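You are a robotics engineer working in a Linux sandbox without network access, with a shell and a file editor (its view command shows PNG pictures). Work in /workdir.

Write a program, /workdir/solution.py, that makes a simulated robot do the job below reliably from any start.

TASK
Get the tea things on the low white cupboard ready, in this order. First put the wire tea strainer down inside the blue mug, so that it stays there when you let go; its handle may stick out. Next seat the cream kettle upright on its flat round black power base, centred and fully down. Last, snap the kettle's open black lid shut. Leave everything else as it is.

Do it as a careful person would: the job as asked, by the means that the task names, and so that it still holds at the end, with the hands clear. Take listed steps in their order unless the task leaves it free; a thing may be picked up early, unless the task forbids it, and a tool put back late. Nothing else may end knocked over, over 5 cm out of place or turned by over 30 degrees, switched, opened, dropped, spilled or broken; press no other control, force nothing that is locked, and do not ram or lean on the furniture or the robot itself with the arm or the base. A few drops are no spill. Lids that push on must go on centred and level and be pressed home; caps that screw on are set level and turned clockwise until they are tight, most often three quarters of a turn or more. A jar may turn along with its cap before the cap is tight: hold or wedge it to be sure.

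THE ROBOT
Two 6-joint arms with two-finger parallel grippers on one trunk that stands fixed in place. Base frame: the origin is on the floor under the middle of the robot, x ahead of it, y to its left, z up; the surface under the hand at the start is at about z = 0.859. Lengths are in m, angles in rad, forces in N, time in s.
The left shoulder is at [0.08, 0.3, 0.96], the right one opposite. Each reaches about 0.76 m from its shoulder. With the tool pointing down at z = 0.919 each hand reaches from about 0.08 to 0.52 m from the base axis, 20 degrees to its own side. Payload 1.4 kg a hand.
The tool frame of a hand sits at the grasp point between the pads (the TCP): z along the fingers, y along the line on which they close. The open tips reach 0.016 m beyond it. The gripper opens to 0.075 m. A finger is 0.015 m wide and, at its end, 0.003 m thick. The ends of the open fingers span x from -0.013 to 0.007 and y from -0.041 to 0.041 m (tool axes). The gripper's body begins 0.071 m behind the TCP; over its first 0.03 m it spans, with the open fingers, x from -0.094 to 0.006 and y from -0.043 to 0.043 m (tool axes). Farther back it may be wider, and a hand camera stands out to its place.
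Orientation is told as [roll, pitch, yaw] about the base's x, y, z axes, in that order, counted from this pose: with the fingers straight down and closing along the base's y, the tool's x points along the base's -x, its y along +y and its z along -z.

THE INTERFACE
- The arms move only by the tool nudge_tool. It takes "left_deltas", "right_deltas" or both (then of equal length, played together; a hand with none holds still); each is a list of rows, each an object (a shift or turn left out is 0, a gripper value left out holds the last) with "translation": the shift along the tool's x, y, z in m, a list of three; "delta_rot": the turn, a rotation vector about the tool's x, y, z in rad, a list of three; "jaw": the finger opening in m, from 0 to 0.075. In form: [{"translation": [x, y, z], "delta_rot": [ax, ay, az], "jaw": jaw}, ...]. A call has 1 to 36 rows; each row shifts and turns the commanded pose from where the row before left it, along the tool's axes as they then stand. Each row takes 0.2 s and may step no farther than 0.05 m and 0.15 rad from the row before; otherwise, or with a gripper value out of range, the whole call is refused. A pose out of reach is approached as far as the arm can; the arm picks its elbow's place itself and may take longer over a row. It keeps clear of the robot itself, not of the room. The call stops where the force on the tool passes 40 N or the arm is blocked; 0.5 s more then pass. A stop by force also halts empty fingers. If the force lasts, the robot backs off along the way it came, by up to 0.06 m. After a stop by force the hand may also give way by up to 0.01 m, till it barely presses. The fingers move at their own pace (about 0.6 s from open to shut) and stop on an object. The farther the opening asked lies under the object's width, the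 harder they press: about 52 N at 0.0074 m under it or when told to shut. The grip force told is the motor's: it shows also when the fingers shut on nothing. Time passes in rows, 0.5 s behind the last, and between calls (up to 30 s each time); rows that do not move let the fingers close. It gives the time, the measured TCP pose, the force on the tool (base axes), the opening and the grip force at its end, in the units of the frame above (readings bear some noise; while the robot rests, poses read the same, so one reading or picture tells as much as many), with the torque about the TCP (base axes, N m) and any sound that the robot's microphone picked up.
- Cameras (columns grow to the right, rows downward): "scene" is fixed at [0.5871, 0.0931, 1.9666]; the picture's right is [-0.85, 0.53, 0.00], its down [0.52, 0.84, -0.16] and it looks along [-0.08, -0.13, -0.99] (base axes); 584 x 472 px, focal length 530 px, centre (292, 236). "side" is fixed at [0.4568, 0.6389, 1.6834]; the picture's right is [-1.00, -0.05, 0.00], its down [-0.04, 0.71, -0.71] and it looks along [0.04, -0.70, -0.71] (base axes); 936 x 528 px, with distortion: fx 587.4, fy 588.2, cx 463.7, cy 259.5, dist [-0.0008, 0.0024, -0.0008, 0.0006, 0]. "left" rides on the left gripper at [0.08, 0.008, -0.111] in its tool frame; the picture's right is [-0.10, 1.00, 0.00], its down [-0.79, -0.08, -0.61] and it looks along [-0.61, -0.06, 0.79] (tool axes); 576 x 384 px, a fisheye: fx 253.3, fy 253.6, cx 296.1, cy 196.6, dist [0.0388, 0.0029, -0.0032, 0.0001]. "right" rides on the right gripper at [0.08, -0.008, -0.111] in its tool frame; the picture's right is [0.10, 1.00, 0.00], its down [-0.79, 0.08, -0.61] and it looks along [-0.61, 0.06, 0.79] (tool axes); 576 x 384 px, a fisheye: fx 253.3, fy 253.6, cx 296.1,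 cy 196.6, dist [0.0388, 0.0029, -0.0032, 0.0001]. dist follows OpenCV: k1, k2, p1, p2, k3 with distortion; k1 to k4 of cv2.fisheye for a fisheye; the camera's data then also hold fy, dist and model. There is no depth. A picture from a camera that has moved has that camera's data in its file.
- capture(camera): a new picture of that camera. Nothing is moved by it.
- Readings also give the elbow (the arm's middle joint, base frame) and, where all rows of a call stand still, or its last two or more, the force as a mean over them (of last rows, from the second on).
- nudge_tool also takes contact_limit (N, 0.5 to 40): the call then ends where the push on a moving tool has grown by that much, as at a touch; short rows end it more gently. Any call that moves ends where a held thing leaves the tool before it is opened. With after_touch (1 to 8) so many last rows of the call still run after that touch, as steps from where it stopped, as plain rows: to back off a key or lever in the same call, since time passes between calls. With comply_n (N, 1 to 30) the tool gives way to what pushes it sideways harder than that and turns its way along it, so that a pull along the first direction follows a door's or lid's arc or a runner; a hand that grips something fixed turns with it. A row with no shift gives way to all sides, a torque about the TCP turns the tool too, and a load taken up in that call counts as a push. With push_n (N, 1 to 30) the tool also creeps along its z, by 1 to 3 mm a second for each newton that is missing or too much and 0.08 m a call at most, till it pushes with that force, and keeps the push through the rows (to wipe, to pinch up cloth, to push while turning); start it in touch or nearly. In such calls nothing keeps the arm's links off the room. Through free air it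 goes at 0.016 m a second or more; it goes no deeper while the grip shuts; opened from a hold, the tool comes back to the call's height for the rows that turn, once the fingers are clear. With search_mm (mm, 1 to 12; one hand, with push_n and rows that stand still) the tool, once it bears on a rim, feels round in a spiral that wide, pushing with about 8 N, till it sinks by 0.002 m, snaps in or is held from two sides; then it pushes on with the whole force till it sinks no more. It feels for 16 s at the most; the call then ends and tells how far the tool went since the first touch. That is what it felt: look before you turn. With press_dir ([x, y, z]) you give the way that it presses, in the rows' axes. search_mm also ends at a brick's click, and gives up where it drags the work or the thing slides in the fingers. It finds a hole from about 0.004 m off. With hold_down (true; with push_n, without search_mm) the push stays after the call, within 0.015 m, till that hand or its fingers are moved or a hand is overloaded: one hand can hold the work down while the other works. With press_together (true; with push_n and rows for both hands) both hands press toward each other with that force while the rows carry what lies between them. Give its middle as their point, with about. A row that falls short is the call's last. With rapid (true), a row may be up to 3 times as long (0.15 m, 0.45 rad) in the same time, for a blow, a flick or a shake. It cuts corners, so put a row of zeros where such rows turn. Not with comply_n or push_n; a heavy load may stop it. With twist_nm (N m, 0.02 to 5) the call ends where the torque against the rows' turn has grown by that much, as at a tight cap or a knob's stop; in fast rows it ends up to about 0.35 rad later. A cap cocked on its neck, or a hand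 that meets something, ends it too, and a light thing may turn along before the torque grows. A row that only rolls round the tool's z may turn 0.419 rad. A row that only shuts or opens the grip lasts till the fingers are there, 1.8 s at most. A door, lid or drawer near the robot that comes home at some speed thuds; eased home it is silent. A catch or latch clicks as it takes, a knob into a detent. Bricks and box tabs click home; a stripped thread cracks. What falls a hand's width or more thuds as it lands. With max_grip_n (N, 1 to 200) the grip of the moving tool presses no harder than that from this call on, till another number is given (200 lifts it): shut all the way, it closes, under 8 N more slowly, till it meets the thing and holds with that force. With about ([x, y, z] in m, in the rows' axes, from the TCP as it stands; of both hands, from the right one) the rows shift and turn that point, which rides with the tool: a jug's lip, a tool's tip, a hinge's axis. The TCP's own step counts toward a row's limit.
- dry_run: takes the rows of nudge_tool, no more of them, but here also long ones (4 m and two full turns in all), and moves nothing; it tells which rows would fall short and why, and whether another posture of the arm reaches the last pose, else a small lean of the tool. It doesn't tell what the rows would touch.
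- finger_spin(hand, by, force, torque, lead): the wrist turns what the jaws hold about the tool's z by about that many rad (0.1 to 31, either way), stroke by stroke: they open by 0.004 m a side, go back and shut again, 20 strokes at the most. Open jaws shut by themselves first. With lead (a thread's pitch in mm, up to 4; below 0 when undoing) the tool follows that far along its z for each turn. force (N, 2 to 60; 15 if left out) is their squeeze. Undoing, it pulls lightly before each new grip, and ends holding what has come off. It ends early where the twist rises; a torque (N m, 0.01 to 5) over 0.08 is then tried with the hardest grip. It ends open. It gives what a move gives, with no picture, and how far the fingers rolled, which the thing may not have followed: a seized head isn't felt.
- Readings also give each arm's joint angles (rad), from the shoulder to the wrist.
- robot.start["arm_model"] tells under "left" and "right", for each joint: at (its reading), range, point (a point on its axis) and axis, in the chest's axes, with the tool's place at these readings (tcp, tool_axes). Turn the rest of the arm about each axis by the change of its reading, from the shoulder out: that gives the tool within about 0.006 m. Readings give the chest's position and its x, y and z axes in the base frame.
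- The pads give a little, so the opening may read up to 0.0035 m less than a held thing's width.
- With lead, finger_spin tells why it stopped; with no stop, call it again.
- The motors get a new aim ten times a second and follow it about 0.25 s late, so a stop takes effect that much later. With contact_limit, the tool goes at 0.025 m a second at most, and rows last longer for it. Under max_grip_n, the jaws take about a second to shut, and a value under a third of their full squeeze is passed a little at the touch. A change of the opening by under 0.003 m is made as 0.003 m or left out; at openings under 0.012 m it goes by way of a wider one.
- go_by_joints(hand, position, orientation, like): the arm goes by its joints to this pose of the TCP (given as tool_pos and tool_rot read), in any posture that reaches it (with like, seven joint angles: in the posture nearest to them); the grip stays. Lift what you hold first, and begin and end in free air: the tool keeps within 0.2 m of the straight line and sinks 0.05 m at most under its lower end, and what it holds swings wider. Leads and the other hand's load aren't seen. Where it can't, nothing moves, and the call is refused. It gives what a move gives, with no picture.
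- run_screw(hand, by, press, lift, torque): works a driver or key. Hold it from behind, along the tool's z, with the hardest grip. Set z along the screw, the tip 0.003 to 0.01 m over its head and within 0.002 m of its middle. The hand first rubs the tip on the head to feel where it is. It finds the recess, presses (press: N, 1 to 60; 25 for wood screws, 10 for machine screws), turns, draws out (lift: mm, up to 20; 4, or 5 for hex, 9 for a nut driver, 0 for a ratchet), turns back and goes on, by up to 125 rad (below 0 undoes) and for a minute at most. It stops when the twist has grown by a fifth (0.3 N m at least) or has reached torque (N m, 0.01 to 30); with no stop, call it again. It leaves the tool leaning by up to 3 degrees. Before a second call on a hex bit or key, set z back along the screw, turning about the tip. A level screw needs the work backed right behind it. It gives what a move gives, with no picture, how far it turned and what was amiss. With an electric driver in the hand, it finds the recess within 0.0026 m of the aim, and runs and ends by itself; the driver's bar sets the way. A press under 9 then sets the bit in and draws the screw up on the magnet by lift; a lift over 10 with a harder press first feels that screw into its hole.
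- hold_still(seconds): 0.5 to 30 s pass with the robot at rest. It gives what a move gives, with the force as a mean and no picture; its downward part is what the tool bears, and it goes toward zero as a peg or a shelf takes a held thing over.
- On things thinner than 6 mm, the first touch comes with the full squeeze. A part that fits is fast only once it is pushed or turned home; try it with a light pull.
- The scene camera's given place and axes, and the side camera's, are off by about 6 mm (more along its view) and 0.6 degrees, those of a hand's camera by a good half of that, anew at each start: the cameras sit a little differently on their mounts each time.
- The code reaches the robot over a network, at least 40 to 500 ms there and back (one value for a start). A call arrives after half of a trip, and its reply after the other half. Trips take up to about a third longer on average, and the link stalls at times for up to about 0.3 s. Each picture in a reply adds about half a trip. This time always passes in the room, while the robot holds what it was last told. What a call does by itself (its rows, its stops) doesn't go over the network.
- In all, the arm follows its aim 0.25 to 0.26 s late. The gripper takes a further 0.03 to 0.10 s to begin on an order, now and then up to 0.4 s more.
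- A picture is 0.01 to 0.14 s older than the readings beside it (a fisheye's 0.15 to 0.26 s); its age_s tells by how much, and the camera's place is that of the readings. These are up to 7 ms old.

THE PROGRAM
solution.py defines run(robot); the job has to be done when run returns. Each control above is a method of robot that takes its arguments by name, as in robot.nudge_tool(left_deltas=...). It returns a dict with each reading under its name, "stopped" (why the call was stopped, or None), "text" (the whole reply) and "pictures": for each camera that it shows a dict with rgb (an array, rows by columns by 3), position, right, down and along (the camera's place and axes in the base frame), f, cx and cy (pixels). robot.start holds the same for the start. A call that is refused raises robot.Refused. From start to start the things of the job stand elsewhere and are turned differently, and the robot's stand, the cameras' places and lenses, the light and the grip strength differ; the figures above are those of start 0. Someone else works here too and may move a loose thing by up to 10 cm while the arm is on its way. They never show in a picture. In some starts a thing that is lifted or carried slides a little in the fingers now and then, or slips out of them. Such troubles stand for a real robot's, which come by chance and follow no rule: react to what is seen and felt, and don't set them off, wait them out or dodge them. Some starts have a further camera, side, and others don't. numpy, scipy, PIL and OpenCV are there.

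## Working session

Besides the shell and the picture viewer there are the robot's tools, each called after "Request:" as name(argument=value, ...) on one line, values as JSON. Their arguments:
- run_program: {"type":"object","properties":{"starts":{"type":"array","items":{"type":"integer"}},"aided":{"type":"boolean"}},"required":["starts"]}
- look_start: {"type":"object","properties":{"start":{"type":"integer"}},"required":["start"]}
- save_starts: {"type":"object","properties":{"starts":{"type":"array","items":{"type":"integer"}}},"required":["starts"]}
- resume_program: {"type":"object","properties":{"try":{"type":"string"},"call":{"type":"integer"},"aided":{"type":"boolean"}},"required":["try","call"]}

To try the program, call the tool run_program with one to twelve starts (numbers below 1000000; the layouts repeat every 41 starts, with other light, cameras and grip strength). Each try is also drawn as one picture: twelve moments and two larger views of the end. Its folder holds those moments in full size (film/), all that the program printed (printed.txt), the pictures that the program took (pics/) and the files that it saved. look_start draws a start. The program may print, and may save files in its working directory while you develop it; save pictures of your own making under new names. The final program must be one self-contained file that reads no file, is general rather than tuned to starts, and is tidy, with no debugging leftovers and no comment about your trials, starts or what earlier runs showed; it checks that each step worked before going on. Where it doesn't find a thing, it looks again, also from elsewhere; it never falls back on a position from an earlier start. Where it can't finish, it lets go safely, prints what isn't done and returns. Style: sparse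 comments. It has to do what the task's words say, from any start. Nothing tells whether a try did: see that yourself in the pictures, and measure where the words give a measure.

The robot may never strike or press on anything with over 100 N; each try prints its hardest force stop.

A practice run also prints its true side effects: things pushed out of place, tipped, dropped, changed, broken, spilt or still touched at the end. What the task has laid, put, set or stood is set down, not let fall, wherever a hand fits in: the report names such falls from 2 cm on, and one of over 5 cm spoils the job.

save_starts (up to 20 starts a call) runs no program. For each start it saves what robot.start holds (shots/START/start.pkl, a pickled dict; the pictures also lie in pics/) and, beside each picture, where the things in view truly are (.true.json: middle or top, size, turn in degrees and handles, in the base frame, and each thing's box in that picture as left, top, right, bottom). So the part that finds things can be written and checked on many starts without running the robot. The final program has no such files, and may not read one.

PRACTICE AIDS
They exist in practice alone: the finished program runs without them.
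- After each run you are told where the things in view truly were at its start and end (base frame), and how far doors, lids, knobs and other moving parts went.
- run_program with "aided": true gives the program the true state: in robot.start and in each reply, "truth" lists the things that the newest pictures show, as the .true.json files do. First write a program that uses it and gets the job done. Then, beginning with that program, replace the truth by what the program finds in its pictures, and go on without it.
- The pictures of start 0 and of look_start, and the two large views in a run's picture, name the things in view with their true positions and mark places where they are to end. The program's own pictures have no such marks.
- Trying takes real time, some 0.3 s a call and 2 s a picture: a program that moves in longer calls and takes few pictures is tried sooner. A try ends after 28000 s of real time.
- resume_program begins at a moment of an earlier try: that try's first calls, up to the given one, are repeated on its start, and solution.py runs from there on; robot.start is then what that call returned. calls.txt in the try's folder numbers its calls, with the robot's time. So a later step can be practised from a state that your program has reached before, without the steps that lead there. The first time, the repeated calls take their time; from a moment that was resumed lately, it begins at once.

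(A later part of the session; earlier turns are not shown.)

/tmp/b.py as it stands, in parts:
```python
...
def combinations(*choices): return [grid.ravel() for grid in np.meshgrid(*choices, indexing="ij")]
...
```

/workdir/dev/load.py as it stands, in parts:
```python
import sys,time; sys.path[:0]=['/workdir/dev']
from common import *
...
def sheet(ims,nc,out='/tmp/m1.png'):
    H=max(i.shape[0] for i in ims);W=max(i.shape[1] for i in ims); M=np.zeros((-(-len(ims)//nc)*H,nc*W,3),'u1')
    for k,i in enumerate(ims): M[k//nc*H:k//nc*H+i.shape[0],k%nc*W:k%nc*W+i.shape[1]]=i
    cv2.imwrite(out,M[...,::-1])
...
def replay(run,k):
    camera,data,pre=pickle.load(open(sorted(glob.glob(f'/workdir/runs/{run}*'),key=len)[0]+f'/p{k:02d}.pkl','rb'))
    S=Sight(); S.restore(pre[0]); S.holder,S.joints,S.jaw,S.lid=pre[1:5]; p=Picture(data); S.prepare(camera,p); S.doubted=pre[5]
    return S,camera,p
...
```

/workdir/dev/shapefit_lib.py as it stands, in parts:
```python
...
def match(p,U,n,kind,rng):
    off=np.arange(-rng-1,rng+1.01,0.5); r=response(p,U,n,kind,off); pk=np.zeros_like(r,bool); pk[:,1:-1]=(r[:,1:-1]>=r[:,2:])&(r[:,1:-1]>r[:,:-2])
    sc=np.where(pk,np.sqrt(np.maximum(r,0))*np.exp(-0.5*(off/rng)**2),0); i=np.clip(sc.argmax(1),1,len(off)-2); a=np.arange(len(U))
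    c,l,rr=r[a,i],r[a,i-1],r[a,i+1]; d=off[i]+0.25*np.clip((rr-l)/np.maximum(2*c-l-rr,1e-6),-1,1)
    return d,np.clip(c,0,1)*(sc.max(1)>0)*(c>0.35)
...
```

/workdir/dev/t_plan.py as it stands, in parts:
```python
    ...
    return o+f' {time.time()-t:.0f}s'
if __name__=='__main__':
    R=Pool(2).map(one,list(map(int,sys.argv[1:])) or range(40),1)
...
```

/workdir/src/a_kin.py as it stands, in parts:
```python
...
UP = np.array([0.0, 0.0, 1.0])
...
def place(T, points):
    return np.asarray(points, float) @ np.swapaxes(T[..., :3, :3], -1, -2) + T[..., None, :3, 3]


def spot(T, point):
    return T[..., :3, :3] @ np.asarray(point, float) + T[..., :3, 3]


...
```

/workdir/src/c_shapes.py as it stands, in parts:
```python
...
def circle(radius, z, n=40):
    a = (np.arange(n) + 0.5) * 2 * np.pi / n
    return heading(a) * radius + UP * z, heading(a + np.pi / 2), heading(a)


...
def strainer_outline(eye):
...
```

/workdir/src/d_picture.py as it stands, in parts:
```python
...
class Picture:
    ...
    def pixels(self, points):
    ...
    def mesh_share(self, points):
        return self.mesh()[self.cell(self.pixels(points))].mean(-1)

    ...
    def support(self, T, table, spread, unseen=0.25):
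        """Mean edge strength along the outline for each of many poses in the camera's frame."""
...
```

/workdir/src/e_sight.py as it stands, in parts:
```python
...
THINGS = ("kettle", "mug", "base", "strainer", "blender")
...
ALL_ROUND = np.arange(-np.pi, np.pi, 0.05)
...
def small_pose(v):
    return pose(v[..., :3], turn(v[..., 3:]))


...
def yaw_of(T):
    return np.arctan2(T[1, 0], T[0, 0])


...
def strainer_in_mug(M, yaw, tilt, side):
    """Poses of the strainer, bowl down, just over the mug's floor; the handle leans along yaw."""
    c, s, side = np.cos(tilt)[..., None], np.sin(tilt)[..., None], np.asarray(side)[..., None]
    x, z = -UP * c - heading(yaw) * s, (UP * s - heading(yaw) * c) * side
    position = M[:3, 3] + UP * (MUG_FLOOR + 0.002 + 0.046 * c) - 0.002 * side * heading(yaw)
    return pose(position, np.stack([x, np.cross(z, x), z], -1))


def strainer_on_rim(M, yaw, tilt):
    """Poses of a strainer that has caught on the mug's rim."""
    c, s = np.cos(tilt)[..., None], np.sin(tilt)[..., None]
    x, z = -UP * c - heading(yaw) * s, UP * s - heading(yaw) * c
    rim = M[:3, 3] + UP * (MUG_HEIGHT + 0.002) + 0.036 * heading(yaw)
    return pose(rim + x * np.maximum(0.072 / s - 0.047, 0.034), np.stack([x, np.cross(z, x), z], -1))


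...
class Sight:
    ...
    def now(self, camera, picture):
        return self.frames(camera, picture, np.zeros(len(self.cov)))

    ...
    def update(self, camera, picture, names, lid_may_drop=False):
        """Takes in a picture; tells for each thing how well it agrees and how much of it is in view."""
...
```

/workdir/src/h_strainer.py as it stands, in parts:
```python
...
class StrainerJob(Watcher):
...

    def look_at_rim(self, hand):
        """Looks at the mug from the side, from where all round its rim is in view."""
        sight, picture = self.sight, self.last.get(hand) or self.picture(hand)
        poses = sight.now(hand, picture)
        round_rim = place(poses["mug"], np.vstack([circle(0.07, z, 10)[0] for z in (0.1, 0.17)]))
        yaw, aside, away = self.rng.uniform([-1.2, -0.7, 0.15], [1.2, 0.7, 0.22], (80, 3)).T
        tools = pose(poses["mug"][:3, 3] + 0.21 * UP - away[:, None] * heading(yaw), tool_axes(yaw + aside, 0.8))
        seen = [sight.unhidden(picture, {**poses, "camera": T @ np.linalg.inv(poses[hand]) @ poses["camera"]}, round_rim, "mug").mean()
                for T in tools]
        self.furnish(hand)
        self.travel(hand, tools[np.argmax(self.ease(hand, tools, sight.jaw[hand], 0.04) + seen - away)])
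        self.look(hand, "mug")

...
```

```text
truly, at the end (base frame, m): tea strainer middle [0.665, -0.134, 0.956], turned -161.0 degrees; mug top [0.622, -0.15, 0.867], turned 2.0 degrees; kettle middle [0.519, 0.02, 0.958], turned -180.0 degrees; kettle base top [0.716, 0.159, 0.877], turned -14.0 degrees; kettle lid middle [0.497, 0.019, 1.116], turned to 81.9 degrees (shut 0.0, open 82.0); blender speed dial middle [0.477, -0.34, 0.945], turned to 0.0 degrees (shut 0.0, open 120.0); blender jug middle [0.57, -0.365, 1.113], turned -90.0 degrees; blender lid middle [0.57, -0.34, 1.222], turned -90.0 degrees; blender middle [0.57, -0.34, 0.935], turned -90.0 degrees; kettle switch middle [0.495, 0.117, 0.882], turned to -0.0 degrees (shut 0.0, open 14.0)
truly, parts that move: kettle lid turns from 0 (shut) to 82 (open) degrees: 81.9 at the start, 81.9 to 81.9 on the way, 81.9 at the end; blender speed dial turns from 0 (shut) to 120 (open) degrees: 0 at the start, 0 to 0 on the way, 0 at the end; kettle switch turns from 0 (shut) to 14 (open) degrees: -0 at the start, -0 to -0 on the way, -0 at the end; right cupboard door turns from 0 (shut) to 108 (open) degrees: 0 at the start, 0 to 0 on the way, 0 at the end; left cupboard door turns from 0 (shut) to 108 (open) degrees: 0 at the start, 0 to 0 on the way, 0 at the end
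                                                                                                                                                                                                                                                                                                                                                                                                                                                                                                                                                                                                                                                                                                                                                                                                                                                                                                                                                                                                                                                                                                                                                                                                                                                                                                                                                                                                                                                                                                                                                                                                                                                                                                                                                                                                                                                                                                                                                                                                                                                                                                                                                                                                                                                                                                                                                                                                                                                                                                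                                                                                                  .

start 3: the program ran to its end; ended at 567 s after 152 calls; force stops 0; side effects: none; picture: runs/049_start3/film.png
truly, at the start (base frame, m): tea strainer middle [0.422, -0.2, 0.884], turned -85.0 degrees; mug top [0.603, -0.118, 0.867], turned -180.0 degrees; kettle middle [0.501, 0.049, 0.958], turned 164.0 degrees; kettle base top [0.641, 0.319, 0.877], turned -73.0 degrees; kettle lid middle [0.48, 0.054, 1.116], turned to 81.9 degrees (shut 0.0, open 82.0); blender speed dial middle [0.477, -0.29, 0.945], turned to 0.0 degrees (shut 0.0, open 120.0); kettle switch middle [0.504, 0.148, 0.882], turned to -0.0 degrees (shut 0.0, open 14.0); right cupboard door middle [0.367, -0.244, 0.67], turned to 0.0 degrees (shut 0.0, open 108.0); left cupboard door middle [0.367, 0.204, 0.67], turned to 0.0 degrees (shut 0.0, open 108.0); kettle base middle [0.641, 0.319, 0.871], turned -73.0 degrees; blender middle [0.57, -0.29, 0.935], turned -90.0 degrees; blender jug middle [0.57, -0.315, 1.113], turned -90.0 degrees; mug middle [0.585, -0.118, 0.907], turned -180.0 degrees; kettle base cord middle [0.794, 0.212, 0.896]; blender lid middle [0.57, -0.29, 1.222], turned -90.0 degrees
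truly, at the end (base frame, m): tea strainer middle [0.615, -0.099, 0.945], turned -117.0 degrees; mug top [0.603, -0.118, 0.867], turned -180.0 degrees; kettle middle [0.501, 0.049, 0.958], turned 164.0 degrees; kettle base top [0.641, 0.319, 0.877], turned -73.0 degrees; kettle lid middle [0.48, 0.054, 1.116], turned to 81.9 degrees (shut 0.0, open 82.0); blender speed dial middle [0.477, -0.29, 0.945], turned to 0.0 degrees (shut 0.0, open 120.0); blender jug middle [0.57, -0.315, 1.113], turned -90.0 degrees; blender lid middle [0.57, -0.29, 1.222], turned -90.0 degrees; blender middle [0.57, -0.29, 0.935], turned -90.0 degrees; kettle switch middle [0.504, 0.148, 0.882], turned to -0.0 degrees (shut 0.0, open 14.0); kettle base middle [0.641, 0.319, 0.871], turned -73.0 degrees
truly, parts that move: kettle lid turns from 0 (shut) to 82 (open) degrees: 81.9 at the start, 81.9 to 81.9 on the way, 81.9 at the end; blender speed dial turns from 0 (shut) to 120 (open) degrees: 0 at the start, 0 to 0 on the way, 0 at the end; kettle switch turns from 0 (shut) to 14 (open) degrees: -0 at the start, -0 to -0 on the way, -0 at the end; right cupboard door turns from 0 (shut) to 108 (open) degrees: 0 at the start, 0 to 0 on the way, 0 at the end; left cupboard door turns from 0 (shut) to 108 (open) degrees: 0 at the start, 0 to 0 on the way, 0 at the end
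                                                                                                                                                                                                                                                                                                                                                                                                                                                                                                                                                                                                                                                                                                                                                                                                                                                                                                                                                                                                                                                                                                                                                                                                                                                                                                                                                                                                                                                                                                                                                                                                                                                                                                                                                                                                                                                                                                                                                                                                                                                                                                                                                                                                                                                                                                                                                                                                                                                                                                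                                                                                                  .

start 4: the program ran to its end; ended at 323 s after 104 calls; force stops 0; side effects: none; picture: runs/049_start4/film.png
truly, at the start (base frame, m): tea strainer middle [0.44, -0.13, 0.884], turned -90.0 degrees; mug top [0.584, -0.143, 0.867], turned 175.0 degrees; kettle middle [0.5, 0.096, 0.958], turned -180.0 degrees; kettle base top [0.616, 0.291, 0.877], turned 178.0 degrees; kettle lid middle [0.478, 0.095, 1.116], turned to 81.9 degrees (shut 0.0, open 82.0); kettle switch middle [0.476, 0.193, 0.882], turned to -0.0 degrees (shut 0.0, open 14.0); blender speed dial middle [0.477, -0.29, 0.945], turned to 0.0 degrees (shut 0.0, open 120.0); kettle base middle [0.616, 0.291, 0.871], turned 178.0 degrees; right cupboard door middle [0.367, -0.244, 0.67], turned to 0.0 degrees (shut 0.0, open 108.0); left cupboard door middle [0.367, 0.204, 0.67], turned to 0.0 degrees (shut 0.0, open 108.0); blender middle [0.57, -0.29, 0.935], turned -90.0 degrees; mug middle [0.566, -0.141, 0.907], turned 175.0 degrees; blender jug middle [0.57, -0.315, 1.113], turned -90.0 degrees; kettle base cord middle [0.71, 0.133, 0.899]; blender lid middle [0.57, -0.29, 1.222], turned -90.0 degrees
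truly, at the end (base frame, m): tea strainer middle [0.602, -0.158, 0.948], turned 144.0 degrees; mug top [0.584, -0.143, 0.867], turned 175.0 degrees; kettle middle [0.5, 0.096, 0.958], turned -180.0 degrees; kettle base top [0.616, 0.291, 0.877], turned 178.0 degrees; kettle lid middle [0.478, 0.095, 1.116], turned to 81.9 degrees (shut 0.0, open 82.0); blender speed dial middle [0.477, -0.29, 0.945], turned to 0.0 degrees (shut 0.0, open 120.0); blender jug middle [0.57, -0.315, 1.113], turned -90.0 degrees; blender lid middle [0.57, -0.29, 1.222], turned -90.0 degrees; blender middle [0.57, -0.29, 0.935], turned -90.0 degrees; kettle switch middle [0.476, 0.193, 0.882], turned to -0.0 degrees (shut 0.0, open 14.0); kettle base middle [0.616, 0.291, 0.871], turned 178.0 degrees
truly, parts that move: kettle lid turns from 0 (shut) to 82 (open) degrees: 81.9 at the start, 81.9 to 81.9 on the way, 81.9 at the end; kettle switch turns from 0 (shut) to 14 (open) degrees: -0 at the start, -0 to -0 on the way, -0 at the end; blender speed dial turns from 0 (shut) to 120 (open) degrees: 0 at the start, 0 to 0 on the way, 0 at the end; right cupboard door turns from 0 (shut) to 108 (open) degrees: 0 at the start, 0 to 0 on the way, 0 at the end; left cupboard door turns from 0 (shut) to 108 (open) degrees: 0 at the start, 0 to 0 on the way, 0 at the end
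                                                                                                                                                                                                                                                                                                                                                                                                                                                                                                                                                                                                                                                                                                                                                                                                                                                                                                                                                                                                                                                                                                                                                                                                                                                                                                                                                                                                                                                                                                                                                                                                                                                                                                                                                                                                                                                                                                                                                                                                                                                                                                                                                                                                                                                                                                                                                                                                                                                                                                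                                                                                                  .

start 6: the program ran to its end; ended at 96 s after 44 calls; force stops 0; side effects: none; picture: runs/049_start6/film.png
truly, at the start (base frame, m): tea strainer middle [0.49, -0.23, 0.884], turned -90.0 degrees; mug top [0.628, -0.184, 0.867], turned -96.0 degrees; kettle middle [0.527, -0.008, 0.958], turned 172.0 degrees; kettle base top [0.591, 0.226, 0.877], turned -95.0 degrees; kettle lid middle [0.505, -0.005, 1.116], turned to 81.9 degrees (shut 0.0, open 82.0); blender speed dial middle [0.527, -0.39, 0.945], turned to 0.0 degrees (shut 0.0, open 120.0); kettle base middle [0.591, 0.226, 0.871], turned -95.0 degrees; right cupboard door middle [0.417, -0.344, 0.67], turned to 0.0 degrees (shut 0.0, open 108.0); kettle switch middle [0.516, 0.091, 0.882], turned to -0.0 degrees (shut 0.0, open 14.0); blender middle [0.62, -0.39, 0.935], turned -90.0 degrees; mug middle [0.626, -0.202, 0.907], turned -96.0 degrees; left cupboard door middle [0.417, 0.104, 0.67], turned to 0.0 degrees (shut 0.0, open 108.0); blender jug middle [0.62, -0.415, 1.113], turned -90.0 degrees; blender lid middle [0.62, -0.39, 1.222], turned -90.0 degrees; blender cord middle [0.812, -0.29, 0.889]; kettle base cord middle [0.785, 0.1, 0.901]
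truly, at the end (base frame, m): tea strainer middle [0.642, -0.167, 0.949], turned -114.0 degrees; mug top [0.628, -0.184, 0.867], turned -96.0 degrees; kettle middle [0.527, -0.008, 0.958], turned 172.0 degrees; kettle base top [0.591, 0.226, 0.877], turned -95.0 degrees; kettle lid middle [0.505, -0.005, 1.116], turned to 81.9 degrees (shut 0.0, open 82.0); blender speed dial middle [0.527, -0.39, 0.945], turned to 0.0 degrees (shut 0.0, open 120.0); blender jug middle [0.62, -0.415, 1.113], turned -90.0 degrees; blender lid middle [0.62, -0.39, 1.222], turned -90.0 degrees; blender middle [0.62, -0.39, 0.935], turned -90.0 degrees; kettle base middle [0.591, 0.226, 0.871], turned -95.0 degrees
truly, parts that move: kettle lid turns from 0 (shut) to 82 (open) degrees: 81.9 at the start, 81.9 to 81.9 on the way, 81.9 at the end; blender speed dial turns from 0 (shut) to 120 (open) degrees: 0 at the start, 0 to 0 on the way, 0 at the end; right cupboard door turns from 0 (shut) to 108 (open) degrees: 0 at the start, 0 to 0 on the way, 0 at the end; kettle switch turns from 0 (shut) to 14 (open) degrees: -0 at the start, -0 to -0 on the way, -0 at the end; left cupboard door turns from 0 (shut) to 108 (open) degrees: 0 at the start, 0 to 0 on the way, 0 at the end; blender drive turns from 0 (shut) to 180 (open) degrees: -0 at the start, -0 to -0 on the way, -0 at the end
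                                                                                                                                                                                                                                                                                                                                                                                                                                                                                                                                                                                                                                                                                                                                                                                                                                                                                                                                                                                                                                                                                                                                                                                                                                                                                                                                                                                                                                                                                                                                                                                                                                                                                                                                                                                                                                                                                                                                                                                                                                                                                                                                                                                                                                                                                                                                                                                                                                                                                                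                                                                                                  .

start 7: the program ran to its end; ended at 497 s after 153 calls; force stops 0; side effects: mug was pushed out of place; picture: runs/049_start7/film.png
truly, at the start (base frame, m): tea strainer middle [0.44, -0.13, 0.884], turned -90.0 degrees; mug top [0.593, -0.114, 0.867], turned 155.0 degrees; kettle middle [0.519, 0.07, 0.958], turned -180.0 degrees; kettle base top [0.702, 0.293, 0.877], turned 133.0 degrees; kettle lid middle [0.497, 0.069, 1.116], turned to 81.9 degrees (shut 0.0, open 82.0); kettle switch middle [0.495, 0.167, 0.882], turned to -0.0 degrees (shut 0.0, open 14.0); blender speed dial middle [0.477, -0.29, 0.945], turned to 0.0 degrees (shut 0.0, open 120.0); right cupboard door middle [0.367, -0.244, 0.67], turned to 0.0 degrees (shut 0.0, open 108.0); left cupboard door middle [0.367, 0.204, 0.67], turned to 0.0 degrees (shut 0.0, open 108.0); blender middle [0.57, -0.29, 0.935], turned -90.0 degrees; blender drive middle [0.57, -0.29, 1.006], turned to 0.0 degrees (shut 0.0, open 180.0); kettle base middle [0.702, 0.293, 0.871], turned 133.0 degrees; blender jug middle [0.57, -0.315, 1.113], turned -90.0 degrees; mug middle [0.577, -0.106, 0.907], turned 155.0 degrees; kettle base cord middle [0.712, 0.156, 0.902]; blender lid middle [0.57, -0.29, 1.222], turned -90.0 degrees
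truly, at the end (base frame, m): tea strainer middle [0.61, -0.11, 0.949], turned -138.0 degrees; mug top [0.598, -0.128, 0.867], turned -140.0 degrees; kettle middle [0.519, 0.07, 0.958], turned -180.0 degrees; kettle base top [0.702, 0.293, 0.877], turned 133.0 degrees; kettle lid middle [0.497, 0.069, 1.116], turned to 81.9 degrees (shut 0.0, open 82.0); blender speed dial middle [0.477, -0.29, 0.945], turned to 0.0 degrees (shut 0.0, open 120.0); blender jug middle [0.57, -0.315, 1.113], turned -90.0 degrees; blender lid middle [0.57, -0.29, 1.222], turned -90.0 degrees; blender drive middle [0.57, -0.29, 1.006], turned to 0.0 degrees (shut 0.0, open 180.0); blender middle [0.57, -0.29, 0.935], turned -90.0 degrees; kettle switch middle [0.495, 0.167, 0.882], turned to -0.0 degrees (shut 0.0, open 14.0)
truly, parts that move: kettle lid turns from 0 (shut) to 82 (open) degrees: 81.9 at the start, 81.9 to 81.9 on the way, 81.9 at the end; kettle switch turns from 0 (shut) to 14 (open) degrees: -0 at the start, -0 to -0 on the way, -0 at the end; blender speed dial turns from 0 (shut) to 120 (open) degrees: 0 at the start, 0 to 0 on the way, 0 at the end; right cupboard door turns from 0 (shut) to 108 (open) degrees: 0 at the start, 0 to 0 on the way, 0 at the end; left cupboard door turns from 0 (shut) to 108 (open) degrees: 0 at the start, 0 to 0 on the way, 0 at the end; blender drive turns from 0 (shut) to 180 (open) degrees: 0 at the start, 0 to 0 on the way, 0 at the end
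                                                                                                                                                                                                                                                                                                                                                                                                                                                                                                                                                                                                                                                                                                                                                                                                                                                                                                                                                                                                                                                                                                                                                                                                                                                                                                                                                                                                                                                                                                                                                                                                                                                                                                                                                                                                                                                                                                                                                                                                                                                                                                                                                                                                                                                                                                                                                                                                                                                                                                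                                                                                                  .

start 8: the program ran to its end; ended at 643 s after 138 calls; force stops 0; side effects: none; picture: runs/049_start8/film.png
truly, at the start (base frame, m): tea strainer middle [0.44, -0.23, 0.884], turned -90.0 degrees; mug top [0.645, -0.188, 0.867], turned 172.0 degrees; kettle middle [0.519, -0.03, 0.958], turned -180.0 degrees; kettle base top [0.609, 0.233, 0.877], turned -138.0 degrees; kettle lid middle [0.497, -0.031, 1.116], turned to 81.9 degrees (shut 0.0, open 82.0); blender speed dial middle [0.477, -0.39, 0.945], turned to 0.0 degrees (shut 0.0, open 120.0); kettle base middle [0.609, 0.233, 0.871], turned -138.0 degrees; right cupboard door middle [0.367, -0.344, 0.67], turned to 0.0 degrees (shut 0.0, open 108.0); kettle switch middle [0.495, 0.067, 0.882], turned to -0.0 degrees (shut 0.0, open 14.0); blender middle [0.57, -0.39, 0.935], turned -90.0 degrees; left cupboard door middle [0.367, 0.104, 0.67], turned to 0.0 degrees (shut 0.0, open 108.0); blender jug middle [0.57, -0.415, 1.113], turned -90.0 degrees; mug middle [0.627, -0.186, 0.907], turned 172.0 degrees; kettle base cord middle [0.752, 0.057, 0.889]; blender lid middle [0.57, -0.39, 1.222], turned -90.0 degrees
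truly, at the end (base frame, m): tea strainer middle [0.654, -0.168, 0.949], turned -98.0 degrees; mug top [0.645, -0.188, 0.867], turned 172.0 degrees; kettle middle [0.519, -0.03, 0.958], turned -180.0 degrees; kettle base top [0.609, 0.233, 0.877], turned -138.0 degrees; kettle lid middle [0.497, -0.031, 1.116], turned to 81.9 degrees (shut 0.0, open 82.0); blender speed dial middle [0.477, -0.39, 0.945], turned to 0.0 degrees (shut 0.0, open 120.0); blender jug middle [0.57, -0.415, 1.113], turned -90.0 degrees; blender lid middle [0.57, -0.39, 1.222], turned -90.0 degrees; blender middle [0.57, -0.39, 0.935], turned -90.0 degrees
truly, parts that move: kettle lid turns from 0 (shut) to 82 (open) degrees: 81.9 at the start, 81.9 to 81.9 on the way, 81.9 at the end; blender speed dial turns from 0 (shut) to 120 (open) degrees: 0 at the start, 0 to 0 on the way, 0 at the end; right cupboard door turns from 0 (shut) to 108 (open) degrees: 0 at the start, 0 to 0 on the way, 0 at the end; kettle switch turns from 0 (shut) to 14 (open) degrees: -0 at the start, -0 to -0 on the way, -0 at the end; left cupboard door turns from 0 (shut) to 108 (open) degrees: 0 at the start, 0 to 0 on the way, 0 at the end
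                                                                                                                                                                                                                                                                                                                                                                                                                                                                                                                                                                                                                                                                                                                                                                                                                                                                                                                                                                                                                                                                                                                                                                                                                                                                                                                                                                                                                                                                                                                                                                                                                                                                                                                                                                                                                                                                                                                                                                                                                                                                                                                                                                                                                                                                                                                                                                                                                                                                                                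                                                                                                  .
```

```bash
cd /workdir; for d in runs/049*/; do echo "== $d"; grep -E 'note|Trying|TROUBLE|DONE|pinch|!!' $d/printed.txt | sed 's/array(//g; s/  */ /g' | cut -c1-130 | awk '!(seen[substr($0,1,28)]++>2)' | head -22; done
```

```text
== runs/049_start0/
 pinch right [0.09 1.75 0. 3.14]
Trying again: staged drop.
 note at mug [(0.47, [0.036, 0.006, 0.073]), -161), (0.42, [0.047, 0.01 , 0.089]), -158)]
 note TRUE judged False [0.022 0.004 0.085] -174.0 70
Trying again: can't find the strainer.
 note at mug [(0.27, [0.033, 0.006, 0.083]), -161), (0.39, [-0.05 , 0.007, 0.088]), -5)]
 note TRUE judged False [0.022 0.004 0.085] -174.0 70
Trying again: can't find the strainer.
 note at mug [(0.41, [0.035, 0.008, 0.076]), -164), (0.46, [0.049, 0.014, 0.082]), -158)]
 note TRUE judged False [0.022 0.004 0.085] -174.0 70
Trying again: can't find the strainer.
 note at mug [(0.51, [0.037, 0.009, 0.073]), -162), (0.47, [0.053, 0.017, 0.095]), -159)]
 note at mug [(0.56, [0.039, 0.011, 0.074]), -162), (0.5, [0.051, 0.016, 0.095]), -159)]
 note TRUE judged True [0.022 0.004 0.085] -174.0 70
DONE
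== runs/049_start1/
 pinch right [0.08 1.6 0. 3.14]
 !! heard: thud
Trying again: staged drop.
 note at mug [(0.67, [0.031, 0.006, 0.084]), -166), (0.55, [0.039, 0.012, 0.085]), -165)]
 note TRUE judged True [0.018 0.006 0.093] -160.0 74
DONE
== runs/049_start2/
 pinch right [0.08 1.75 0. 3.14]
Trying again: the strainer doesn't lie as it seemed to.
 pinch right [0.07 1.75 0. 3.14]
Trying again: staged drop.
 note at mug [(0.28, [ 0.028, -0.019, 0.099]), 146), (0.53, [0.041, 0.025, 0.082]), -143)]
 note TRUE judged False [0.039 0.028 0.096] -144.0 14
Trying again: can't find the strainer.
 note at mug [(0.25, [-0.001, -0.03 , 0.095]), 96), (0.67, [0.03 , 0.027, 0.085]), -147)]
 note TRUE judged False [0.039 0.028 0.096] -144.0 14
 pinch right [0.07 2.35 0.34 3.14]
Trying again: the right hand can't go straight to [ 0.665 -0.113 1.022].
 note at mug [(0.25, [0.033, 0.015, 0.077]), -151), (0.69, [0.042, 0.014, 0.082]), -164)]
 note TRUE judged False [0.043 0.016 0.096] -161.0 14
Trying again: the strainer is out of reach.
 note at mug [(0.21, [0.038, 0.011, 0.073]), -165), (0.6, [0.04 , 0.014, 0.084]), -161)]
Trying again: the strainer is out of reach.
 note at mug [(0.34, [ 0.002, -0.031, 0.092]), 101), (0.62, [0.042, 0.014, 0.08 ]), -165)]
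Trying again: the strainer is out of reach.
 note at mug [(0.33, [0.034, 0.013, 0.074]), -153), (0.66, [0.043, 0.018, 0.084]), -162)]
 note at mug [(0.26, [ 0.031, -0.02 , 0.078]), 160), (0.7, [0.042, 0.022, 0.082]), -166)]
 note at mug [(0.28, [ 0. , -0.035, 0.095]), 95), (0.62, [0.041, 0.015, 0.082]), -165)]
 note at mug [(0.29, [ 0.004, -0.028, 0.095]), 112), (0.67, [0.04 , 0.016, 0.082]), -165)]
== runs/049_start3/
 pinch right [0.08 1.45 0. 3.14]
Trying again: staged drop.
 note at mug [(0.48, [0.024, 0.028, 0.073]), -133), (0.67, [0.013, 0.036, 0.086]), -117)]
 note TRUE judged False [0.012 0.019 0.085] -117.0 70
Trying again: the strainer is out of reach.
 note at mug [(0.49, [0.029, 0.025, 0.075]), -132), (0.57, [ 0.011, -0.036, 0.085]), 109)]
 note TRUE judged False [0.012 0.019 0.085] -117.0 70
Trying again: the strainer is out of reach.
 note at mug [(0.53, [0.026, 0.029, 0.08 ]), -132), (0.61, [ 0.02 , -0.046, 0.082]), 116)]
 note TRUE judged False [0.012 0.019 0.085] -117.0 70
Trying again: the strainer is out of reach.
 note at mug [(0.45, [0.03 , 0.029, 0.076]), -131), (0.69, [0.016, 0.045, 0.086]), -114)]
 note at mug [(0.41, [0.025, 0.027, 0.073]), -130), (0.59, [0.013, 0.042, 0.086]), -110)]
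 note at mug [(0.42, [0.026, 0.025, 0.076]), -129), (0.65, [0.01 , 0.047, 0.081]), -110)]
 note at mug [(0.46, [0.025, 0.027, 0.075]), -132), (0.48, [0.041, 0.029, 0.082]), -148)]
Trying again: can't find the strainer.
 note at mug [(0.36, [0.026, 0.026, 0.078]), -129), (0.37, [0.04 , 0.03 , 0.085]), -149)]
Trying again: can't find the strainer.
 note at mug [(0.46, [0.026, 0.026, 0.08 ]), -128), (0.55, [ 0.015, -0.037, 0.082]), 114)]
 note at mug [(0.38, [0.025, 0.026, 0.077]), -130), (0.4, [ 0.009, -0.046, 0.087]), 107)]
Trying again: can't find the strainer.
 note at mug [(0.45, [0.029, 0.028, 0.083]), -129), (0.67, [0.014, 0.038, 0.085]), -111)]
== runs/049_start4/
 pinch right [0.08 1.75 0. 3.14]
Trying again: staged drop.
 note at mug [(0.55, [ 0.03 , -0.026, 0.079]), 140), (0.49, [ 0.039, -0.028, 0.086]), 150)]
 note TRUE judged False [ 0.018 -0.015 0.088] 144.0 69
Trying again: the strainer is out of reach.
 note at mug [(0.47, [ 0.027, -0.024, 0.08 ]), 133), (0.63, [0.015, 0.037, 0.087]), -116)]
 note TRUE judged False [ 0.018 -0.015 0.088] 144.0 69
Trying again: the strainer is out of reach.
 note at mug [(0.45, [ 0.014, -0.032, 0.083]), 126), (0.56, [0.017, 0.043, 0.085]), -113)]
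 note TRUE judged False [ 0.018 -0.015 0.088] 144.0 69
Trying again: the strainer is out of reach.
 note at mug [(0.54, [ 0.027, -0.025, 0.08 ]), 136), (0.42, [ 0.053, -0.032, 0.093]), 157)]
 note at mug [(0.46, [ 0.027, -0.024, 0.08 ]), 138), (0.66, [0.022, 0.04 , 0.086]), -117)]
 note at mug [(0.46, [ 0.017, -0.026, 0.073]), 136), (0.35, [ 0.042, -0.018, 0.084]), 166)]
Trying again: can't find the strainer.
 note at mug [(0.55, [ 0.025, -0.023, 0.076]), 136), (0.59, [0.019, 0.036, 0.084]), -117)]
 note at mug [(0.55, [ 0.026, -0.025, 0.081]), 139), (0.46, [ 0.043, -0.03 , 0.094]), 154)]
 note TRUE judged True [ 0.018 -0.015 0.088] 144.0 69
DONE
== runs/049_start6/
 pinch right [0.09 1.9 0. 3.14]
Trying again: the strainer doesn't lie as it seemed to.
 pinch right [0.07 1.45 0.17 3.14]
Trying again: staged drop.
 note at mug [(0.69, [0.031, 0.021, 0.078]), -144), (0.64, [0.014, 0.042, 0.087]), -111)]
 note TRUE judged True [0.014 0.017 0.089] -114.0 84
DONE
== runs/049_start7/
 pinch right [0.08 1.75 0. 3.14]
Trying again: staged drop.
 note at mug [(0.47, [0.032, 0.014, 0.078]), -155), (0.55, [0.041, 0.014, 0.084]), -157)]
 note TRUE judged False [0.021 0.008 0.085] -162.0 70
 pinch right [0.07 2.35 0.34 3.14]
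Trying again: the strainer doesn't lie as it seemed to.
 note at mug [(0.3, [0.037, 0.015, 0.082]), -161), (0.43, [0.041, 0.018, 0.086]), -154)]
 note TRUE judged False [0.021 0.008 0.085] -162.0 70
Trying again: can't find the strainer.
 note at mug [(0.39, [0.038, 0.015, 0.076]), -157), (0.63, [0.017, 0.042, 0.086]), -113)]
 note TRUE judged False [0.021 0.008 0.085] -162.0 70
Trying again: the strainer is out of reach.
 note at mug [(0.38, [0.038, 0.015, 0.08 ]), -158), (0.67, [0.012, 0.039, 0.087]), -109)]
Trying again: the strainer is out of reach.
 note at mug [(0.35, [0.038, 0.013, 0.077]), -162), (0.56, [0.036, 0.016, 0.088]), -160)]
 pinch right [0.07 2.35 0.34 3.14]
Trying again: the right hand can't go straight to [ 0.652 -0.094 1.015].
 note at mug [(0.52, [-0.011, 0.023, 0.082]), -57), (0.68, [0.014, 0.041, 0.085]), -112)]
Trying again: the strainer is out of reach.
 note at mug [(0.53, [0.014, 0.028, 0.076]), -126), (0.67, [0.015, 0.044, 0.087]), -113)]
 note at mug [(0.33, [0.019, 0.029, 0.077]), -117), (0.36, [-0.03 , -0.025, 0.087]), 33)]
 note at mug [(0.37, [-0.025, 0.012, 0.084]), -14), (0.29, [ 0.014, -0.042, 0.084]), 109)]
== runs/049_start8/
 pinch right [0.08 1.75 0. 3.14]
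Trying again: staged drop.
 note at mug [(0.48, [0.018, 0.03 , 0.078]), -124), (0.27, [0.044, 0.034, 0.092]), -144)]
 note TRUE judged False [0.009 0.02 0.089] -98.0 85
Trying again: can't find the strainer.
 note at mug [(0.49, [0.019, 0.03 , 0.082]), -117), (0.31, [0.036, 0.031, 0.089]), -143)]
 note TRUE judged False [0.009 0.02 0.089] -98.0 85
Trying again: can't find the strainer.
 note at mug [(0.4, [0.018, 0.028, 0.079]), -128), (0.48, [-0.004, -0.047, 0.083]), 93)]
 note TRUE judged False [0.009 0.02 0.089] -98.0 85
Trying again: can't find the strainer.
 note at mug [(0.4, [0.021, 0.026, 0.08 ]), -117), (0.51, [-0.053, -0.025, 0.087]), 34)]
 note at mug [(0.5, [0.02 , 0.031, 0.075]), -123), (0.29, [0.04 , 0.037, 0.087]), -143)]
 note at mug [(0.47, [0.019, 0.026, 0.079]), -127), (0.55, [-0.046, -0.019, 0.085]), 26)]
 note at mug [(0.56, [0.018, 0.027, 0.081]), -126), (0.35, [0.041, 0.032, 0.089]), -146)]
 note TRUE judged True [0.009 0.02 0.089] -98.0 85
DONE
```

```bash
cd /workdir; export OMP_NUM_THREADS=1; cat > /tmp/t2.py <<'P'
import sys,re; sys.path.insert(0,'/workdir/dev')
from load import *
def pairs(run):
    L=[l.split() for l in open(f'/workdir/runs/{run}/printed.txt') if re.match(r'\d+ t\d+',l)]
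    return [(int(a[0]),int(b[0])) for a,b in zip(L,L[1:]) if b[3].startswith('look_at_rim') and a[2]=='s']
def crop(S,c,p,h=0.11,n=200,k=None):
    uv=p.pixels(spot(np.linalg.inv(S.now(c,p)['camera']),S.value['mug'][:3,3]+h*UP)); k=k or (1.6 if p.fisheye else 1.7)
    im=(255*(p.data['rgb']/255.)**0.7).astype('u1'); s=-k if p.fisheye else k
    return cv2.warpAffine(im,np.float32([[s,0,n/2-s*uv[0]],[0,s,n/2-s*uv[1]]]),(n,n),flags=cv2.INTER_CUBIC)
if __name__=='__main__':
    ims=[]
    for run in ['048_start215']+[f'049_start{i}' for i in (2,0,1,3,4,6,7,8)]:
        P=pairs(run); print(run,len(P))
        S,c,p=replay(run,P[0][0]); row=[crop(S,c,p)]
        for a,b in (P*3)[:2]:
            S,c,p=replay(run,b); row.append(crop(S,c,p))
        ims+=row
    sheet(ims,6)
P
python /tmp/t2.py
```

```text
048_start215 1
049_start2 11
049_start0 5
049_start1 1
049_start3 13
049_start4 8
049_start6 1
049_start7 12
049_start8 7
```

View /tmp/m1.png

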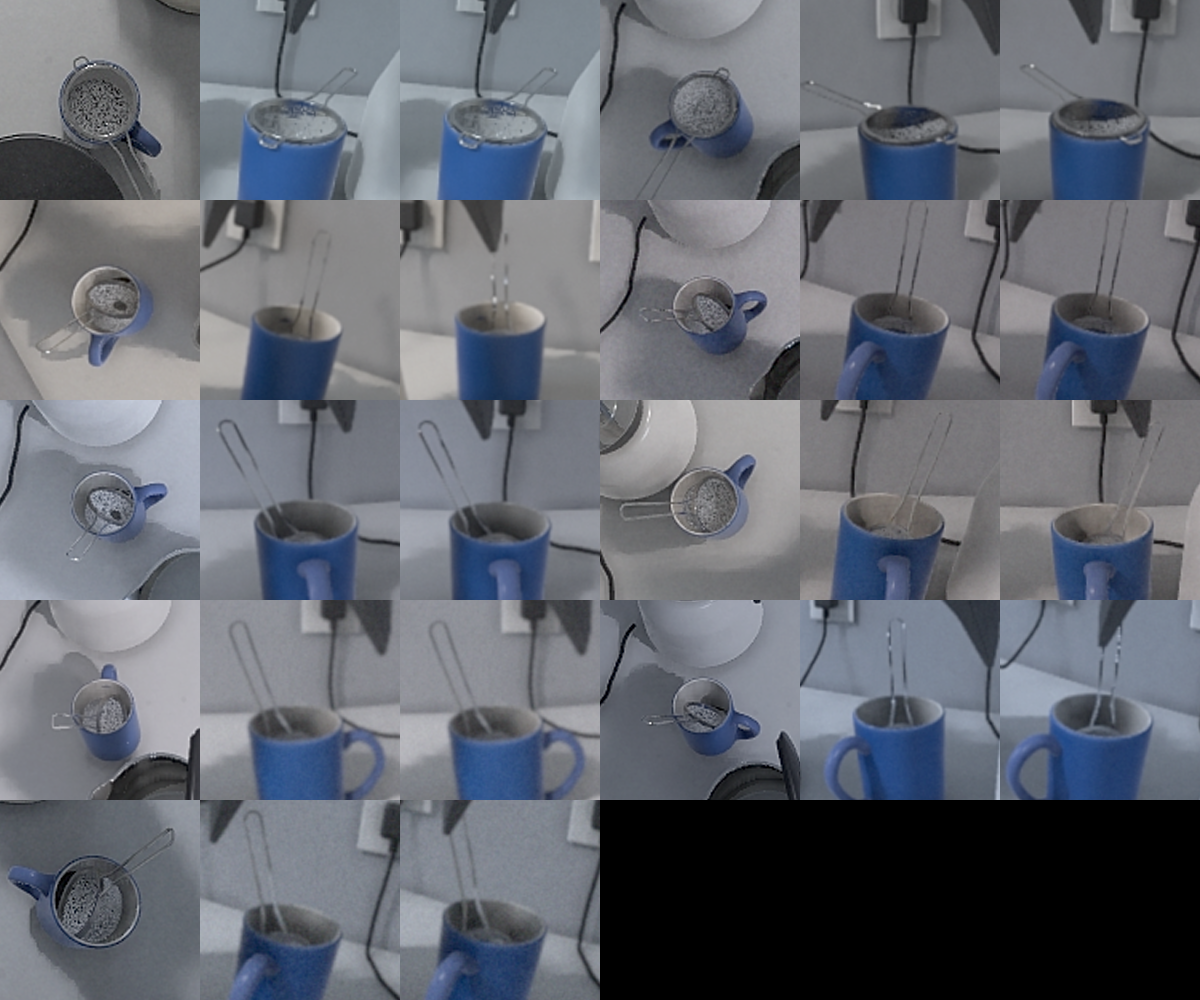

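```bash
cd /workdir; export OMP_NUM_THREADS=1; cat > /tmp/t3.py <<'P'
import sys,re; sys.path[:0]=['/workdir/dev','/tmp']
from load import *
from t2 import pairs
def match(S,views,draws,xmax,steps):
    parts=strainer_outline(UP)[1:]; H=np.vstack(parts); H=H[H[:,0]<xmax]
    wires=[H[H[:,1]>0],H[H[:,1]<0]]
    cams=[(p,np.linalg.inv(S.now(c,p)['camera'])) for c,p in views.items()]
    for spread,width in ((3,1.0),(2,0.6),(1,0.3),(1,0.0)):
        m=np.array([p.support(sf@draws,w,spread) for p,sf in cams for w in wires])
        mer=np.prod(m+0.02,0)**(1/len(m))
        i=np.argsort(-mer)[:12]; best=draws[i]
        draws=np.vstack([best,np.repeat(best,60,0)@small_pose(width*S.rng.normal(size=(720,6))*steps)])
    return mer.max(),m[:,i[0]],best[0]
for run in ['048_start215']+[f'049_start{i}' for i in (2,0,1,3,4,6,7,8)]:
    print(run)
    for a,b in pairs(run)[:4]:
        S,c,p=replay(run,b); S.update(c,p,[n for n in THINGS if n not in S.doubted and n!='strainer']); _,c2,p2=replay(run,a)
        M=S.value['mug']; poses=S.now(c,p)
        mouth=place(M,np.vstack([circle(r,0.09,int(3000*r))[0] for r in np.arange(0.004,0.029,0.003)]))
        A=p.mesh_share(place(np.linalg.inv(poses['camera']),mouth))
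        A2=p2.mesh_share(place(np.linalg.inv(S.now(c2,p2)['camera']),mouth))
        st=[0.003,0.002,0.002,0.15,0.025,0.025]
        I=strainer_in_mug(M,*combinations(ALL_ROUND,np.arange(0.3,0.63,0.04),[1,-1])); R=strainer_on_rim(M,*combinations(ALL_ROUND,np.arange(1.2,1.7,0.06)))
        B=match(S,{c:p},I,-0.06,st); B2=match(S,{c:p,c2:p2},I,-0.06,st); C=match(S,{c:p,c2:p2},R,-0.04,st)
        print(f'   mesh side {A:.2f} top {A2:.2f} | in(hand) {B[0]:.2f} in(both) {B2[0]:.2f}',B2[1].round(2),round(yaw_of(B2[2])*57.3),f'| rim {C[0]:.2f}',C[1].round(2),round(yaw_of(C[2])*57.3))
P
python /tmp/t3.py
```

```text
048_start215
   mesh side 0.99 top 0.96 | in(hand) 0.53 in(both) 0.44 [0.22 0.21 0.75 0.87] 78 | rim 0.61 [0.69 0.89 0.65 0.29] 152
049_start2
   mesh side 0.80 top 1.00 | in(hand) 0.48 in(both) 0.31 [0.59 0.2  0.3  0.2 ] 4 | rim 0.83 [0.97 0.8  0.76 0.72] -145
   mesh side 0.72 top 1.00 | in(hand) 0.40 in(both) 0.38 [0.3  0.31 0.65 0.27] -71 | rim 0.79 [0.87 0.74 0.79 0.68] -145
   mesh side 0.96 top 1.00 | in(hand) 0.34 in(both) 0.53 [0.31 0.31 0.78 0.89] -82 | rim 0.78 [0.88 0.81 0.72 0.66] -163
   mesh side 0.92 top 1.00 | in(hand) 0.33 in(both) 0.67 [0.44 0.45 0.95 0.94] -84 | rim 0.71 [0.69 0.79 0.68 0.6 ] -161
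049_start0
   mesh side 0.39 top 0.98 | in(hand) 0.71 in(both) 0.54 [0.67 0.56 0.54 0.36] -159 | rim 0.30 [0.42 0.5  0.25 0.12] -159
   mesh side 0.47 top 0.97 | in(hand) 0.48 in(both) 0.44 [0.51 0.34 0.31 0.56] -166 | rim 0.39 [0.66 0.79 0.19 0.18] -166
   mesh side 0.48 top 0.98 | in(hand) 0.76 in(both) 0.58 [0.68 0.68 0.39 0.52] -165 | rim 0.32 [0.63 0.51 0.19 0.13] -161
   mesh side 0.46 top 0.98 | in(hand) 0.77 in(both) 0.57 [0.63 0.71 0.37 0.57] -165 | rim 0.33 [0.61 0.45 0.24 0.13] -159
049_start1
   mesh side 0.26 top 0.80 | in(hand) 0.95 in(both) 0.86 [0.84 0.91 0.81 0.8 ] -164 | rim 0.24 [0.45 0.46 0.08 0.11] -65
049_start3
   mesh side 0.27 top 0.90 | in(hand) 0.83 in(both) 0.82 [0.8  0.77 0.81 0.81] -67 | rim 0.41 [0.53 0.61 0.4  0.18] 107
   mesh side 0.26 top 0.88 | in(hand) 0.89 in(both) 0.82 [0.87 0.82 0.84 0.68] -125 | rim 0.42 [0.47 0.61 0.38 0.24] 108
   mesh side 0.20 top 0.92 | in(hand) 0.93 in(both) 0.84 [0.92 0.78 0.84 0.75] -127 | rim 0.42 [0.58 0.66 0.46 0.14] 110
   mesh side 0.16 top 0.89 | in(hand) 0.66 in(both) 0.77 [0.66 0.74 0.86 0.74] -52 | rim 0.35 [0.41 0.42 0.46 0.15] 109
049_start4
   mesh side 0.32 top 0.98 | in(hand) 0.63 in(both) 0.79 [0.61 0.63 0.93 1.  ] 137 | rim 0.42 [0.35 0.38 0.5  0.39] 122
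   mesh side 0.40 top 0.99 | in(hand) 0.78 in(both) 0.70 [0.33 0.71 0.91 0.98] 135 | rim 0.44 [0.37 0.39 0.57 0.39] 125
   mesh side 0.41 top 0.98 | in(hand) 0.58 in(both) 0.59 [0.56 0.2  1.   0.88] 136 | rim 0.39 [0.25 0.28 0.54 0.51] 127
   mesh side 0.42 top 0.99 | in(hand) 0.61 in(both) 0.76 [0.71 0.45 0.93 1.  ] 138 | rim 0.41 [0.29 0.3  0.47 0.57] 130
049_start6
   mesh side 0.13 top 0.95 | in(hand) 0.98 in(both) 0.85 [0.8  0.84 0.73 0.98] -58 | rim 0.31 [0.53 0.48 0.13 0.2 ] -159
049_start7
   mesh side 0.26 top 0.92 | in(hand) 0.87 in(both) 0.82 [0.71 0.95 0.73 0.83] -156 | rim 0.45 [0.67 0.65 0.36 0.21] -157
   mesh side 0.14 top 0.94 | in(hand) 0.57 in(both) 0.63 [0.49 0.48 0.73 0.81] -158 | rim 0.34 [0.47 0.42 0.31 0.16] -157
   mesh side 0.26 top 0.92 | in(hand) 0.88 in(both) 0.84 [0.88 0.75 0.82 0.83] -156 | rim 0.51 [0.77 0.75 0.34 0.3 ] -167
   mesh side 0.40 top 0.90 | in(hand) 0.92 in(both) 0.85 [0.72 0.91 0.8  0.88] -149 | rim 0.51 [0.81 0.82 0.34 0.24] -169
049_start8
   mesh side 0.12 top 0.90 | in(hand) 0.72 in(both) 0.57 [0.62 0.58 0.5  0.52] -123 | rim 0.25 [0.19 0.11 0.33 0.43] -124
   mesh side 0.10 top 0.91 | in(hand) 0.65 in(both) 0.58 [0.56 0.59 0.44 0.69] -118 | rim 0.26 [0.21 0.19 0.19 0.41] -126
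   mesh side 0.19 top 0.90 | in(hand) 0.59 in(both) 0.56 [0.55 0.48 0.57 0.55] -119 | rim 0.24 [0.43 0.54 0.11 0.09] 65
   mesh side 0.11 top 0.89 | in(hand) 0.58 in(both) 0.55 [0.46 0.56 0.43 0.71] -124 | rim 0.22 [0.39 0.16 0.11 0.21] 0
```

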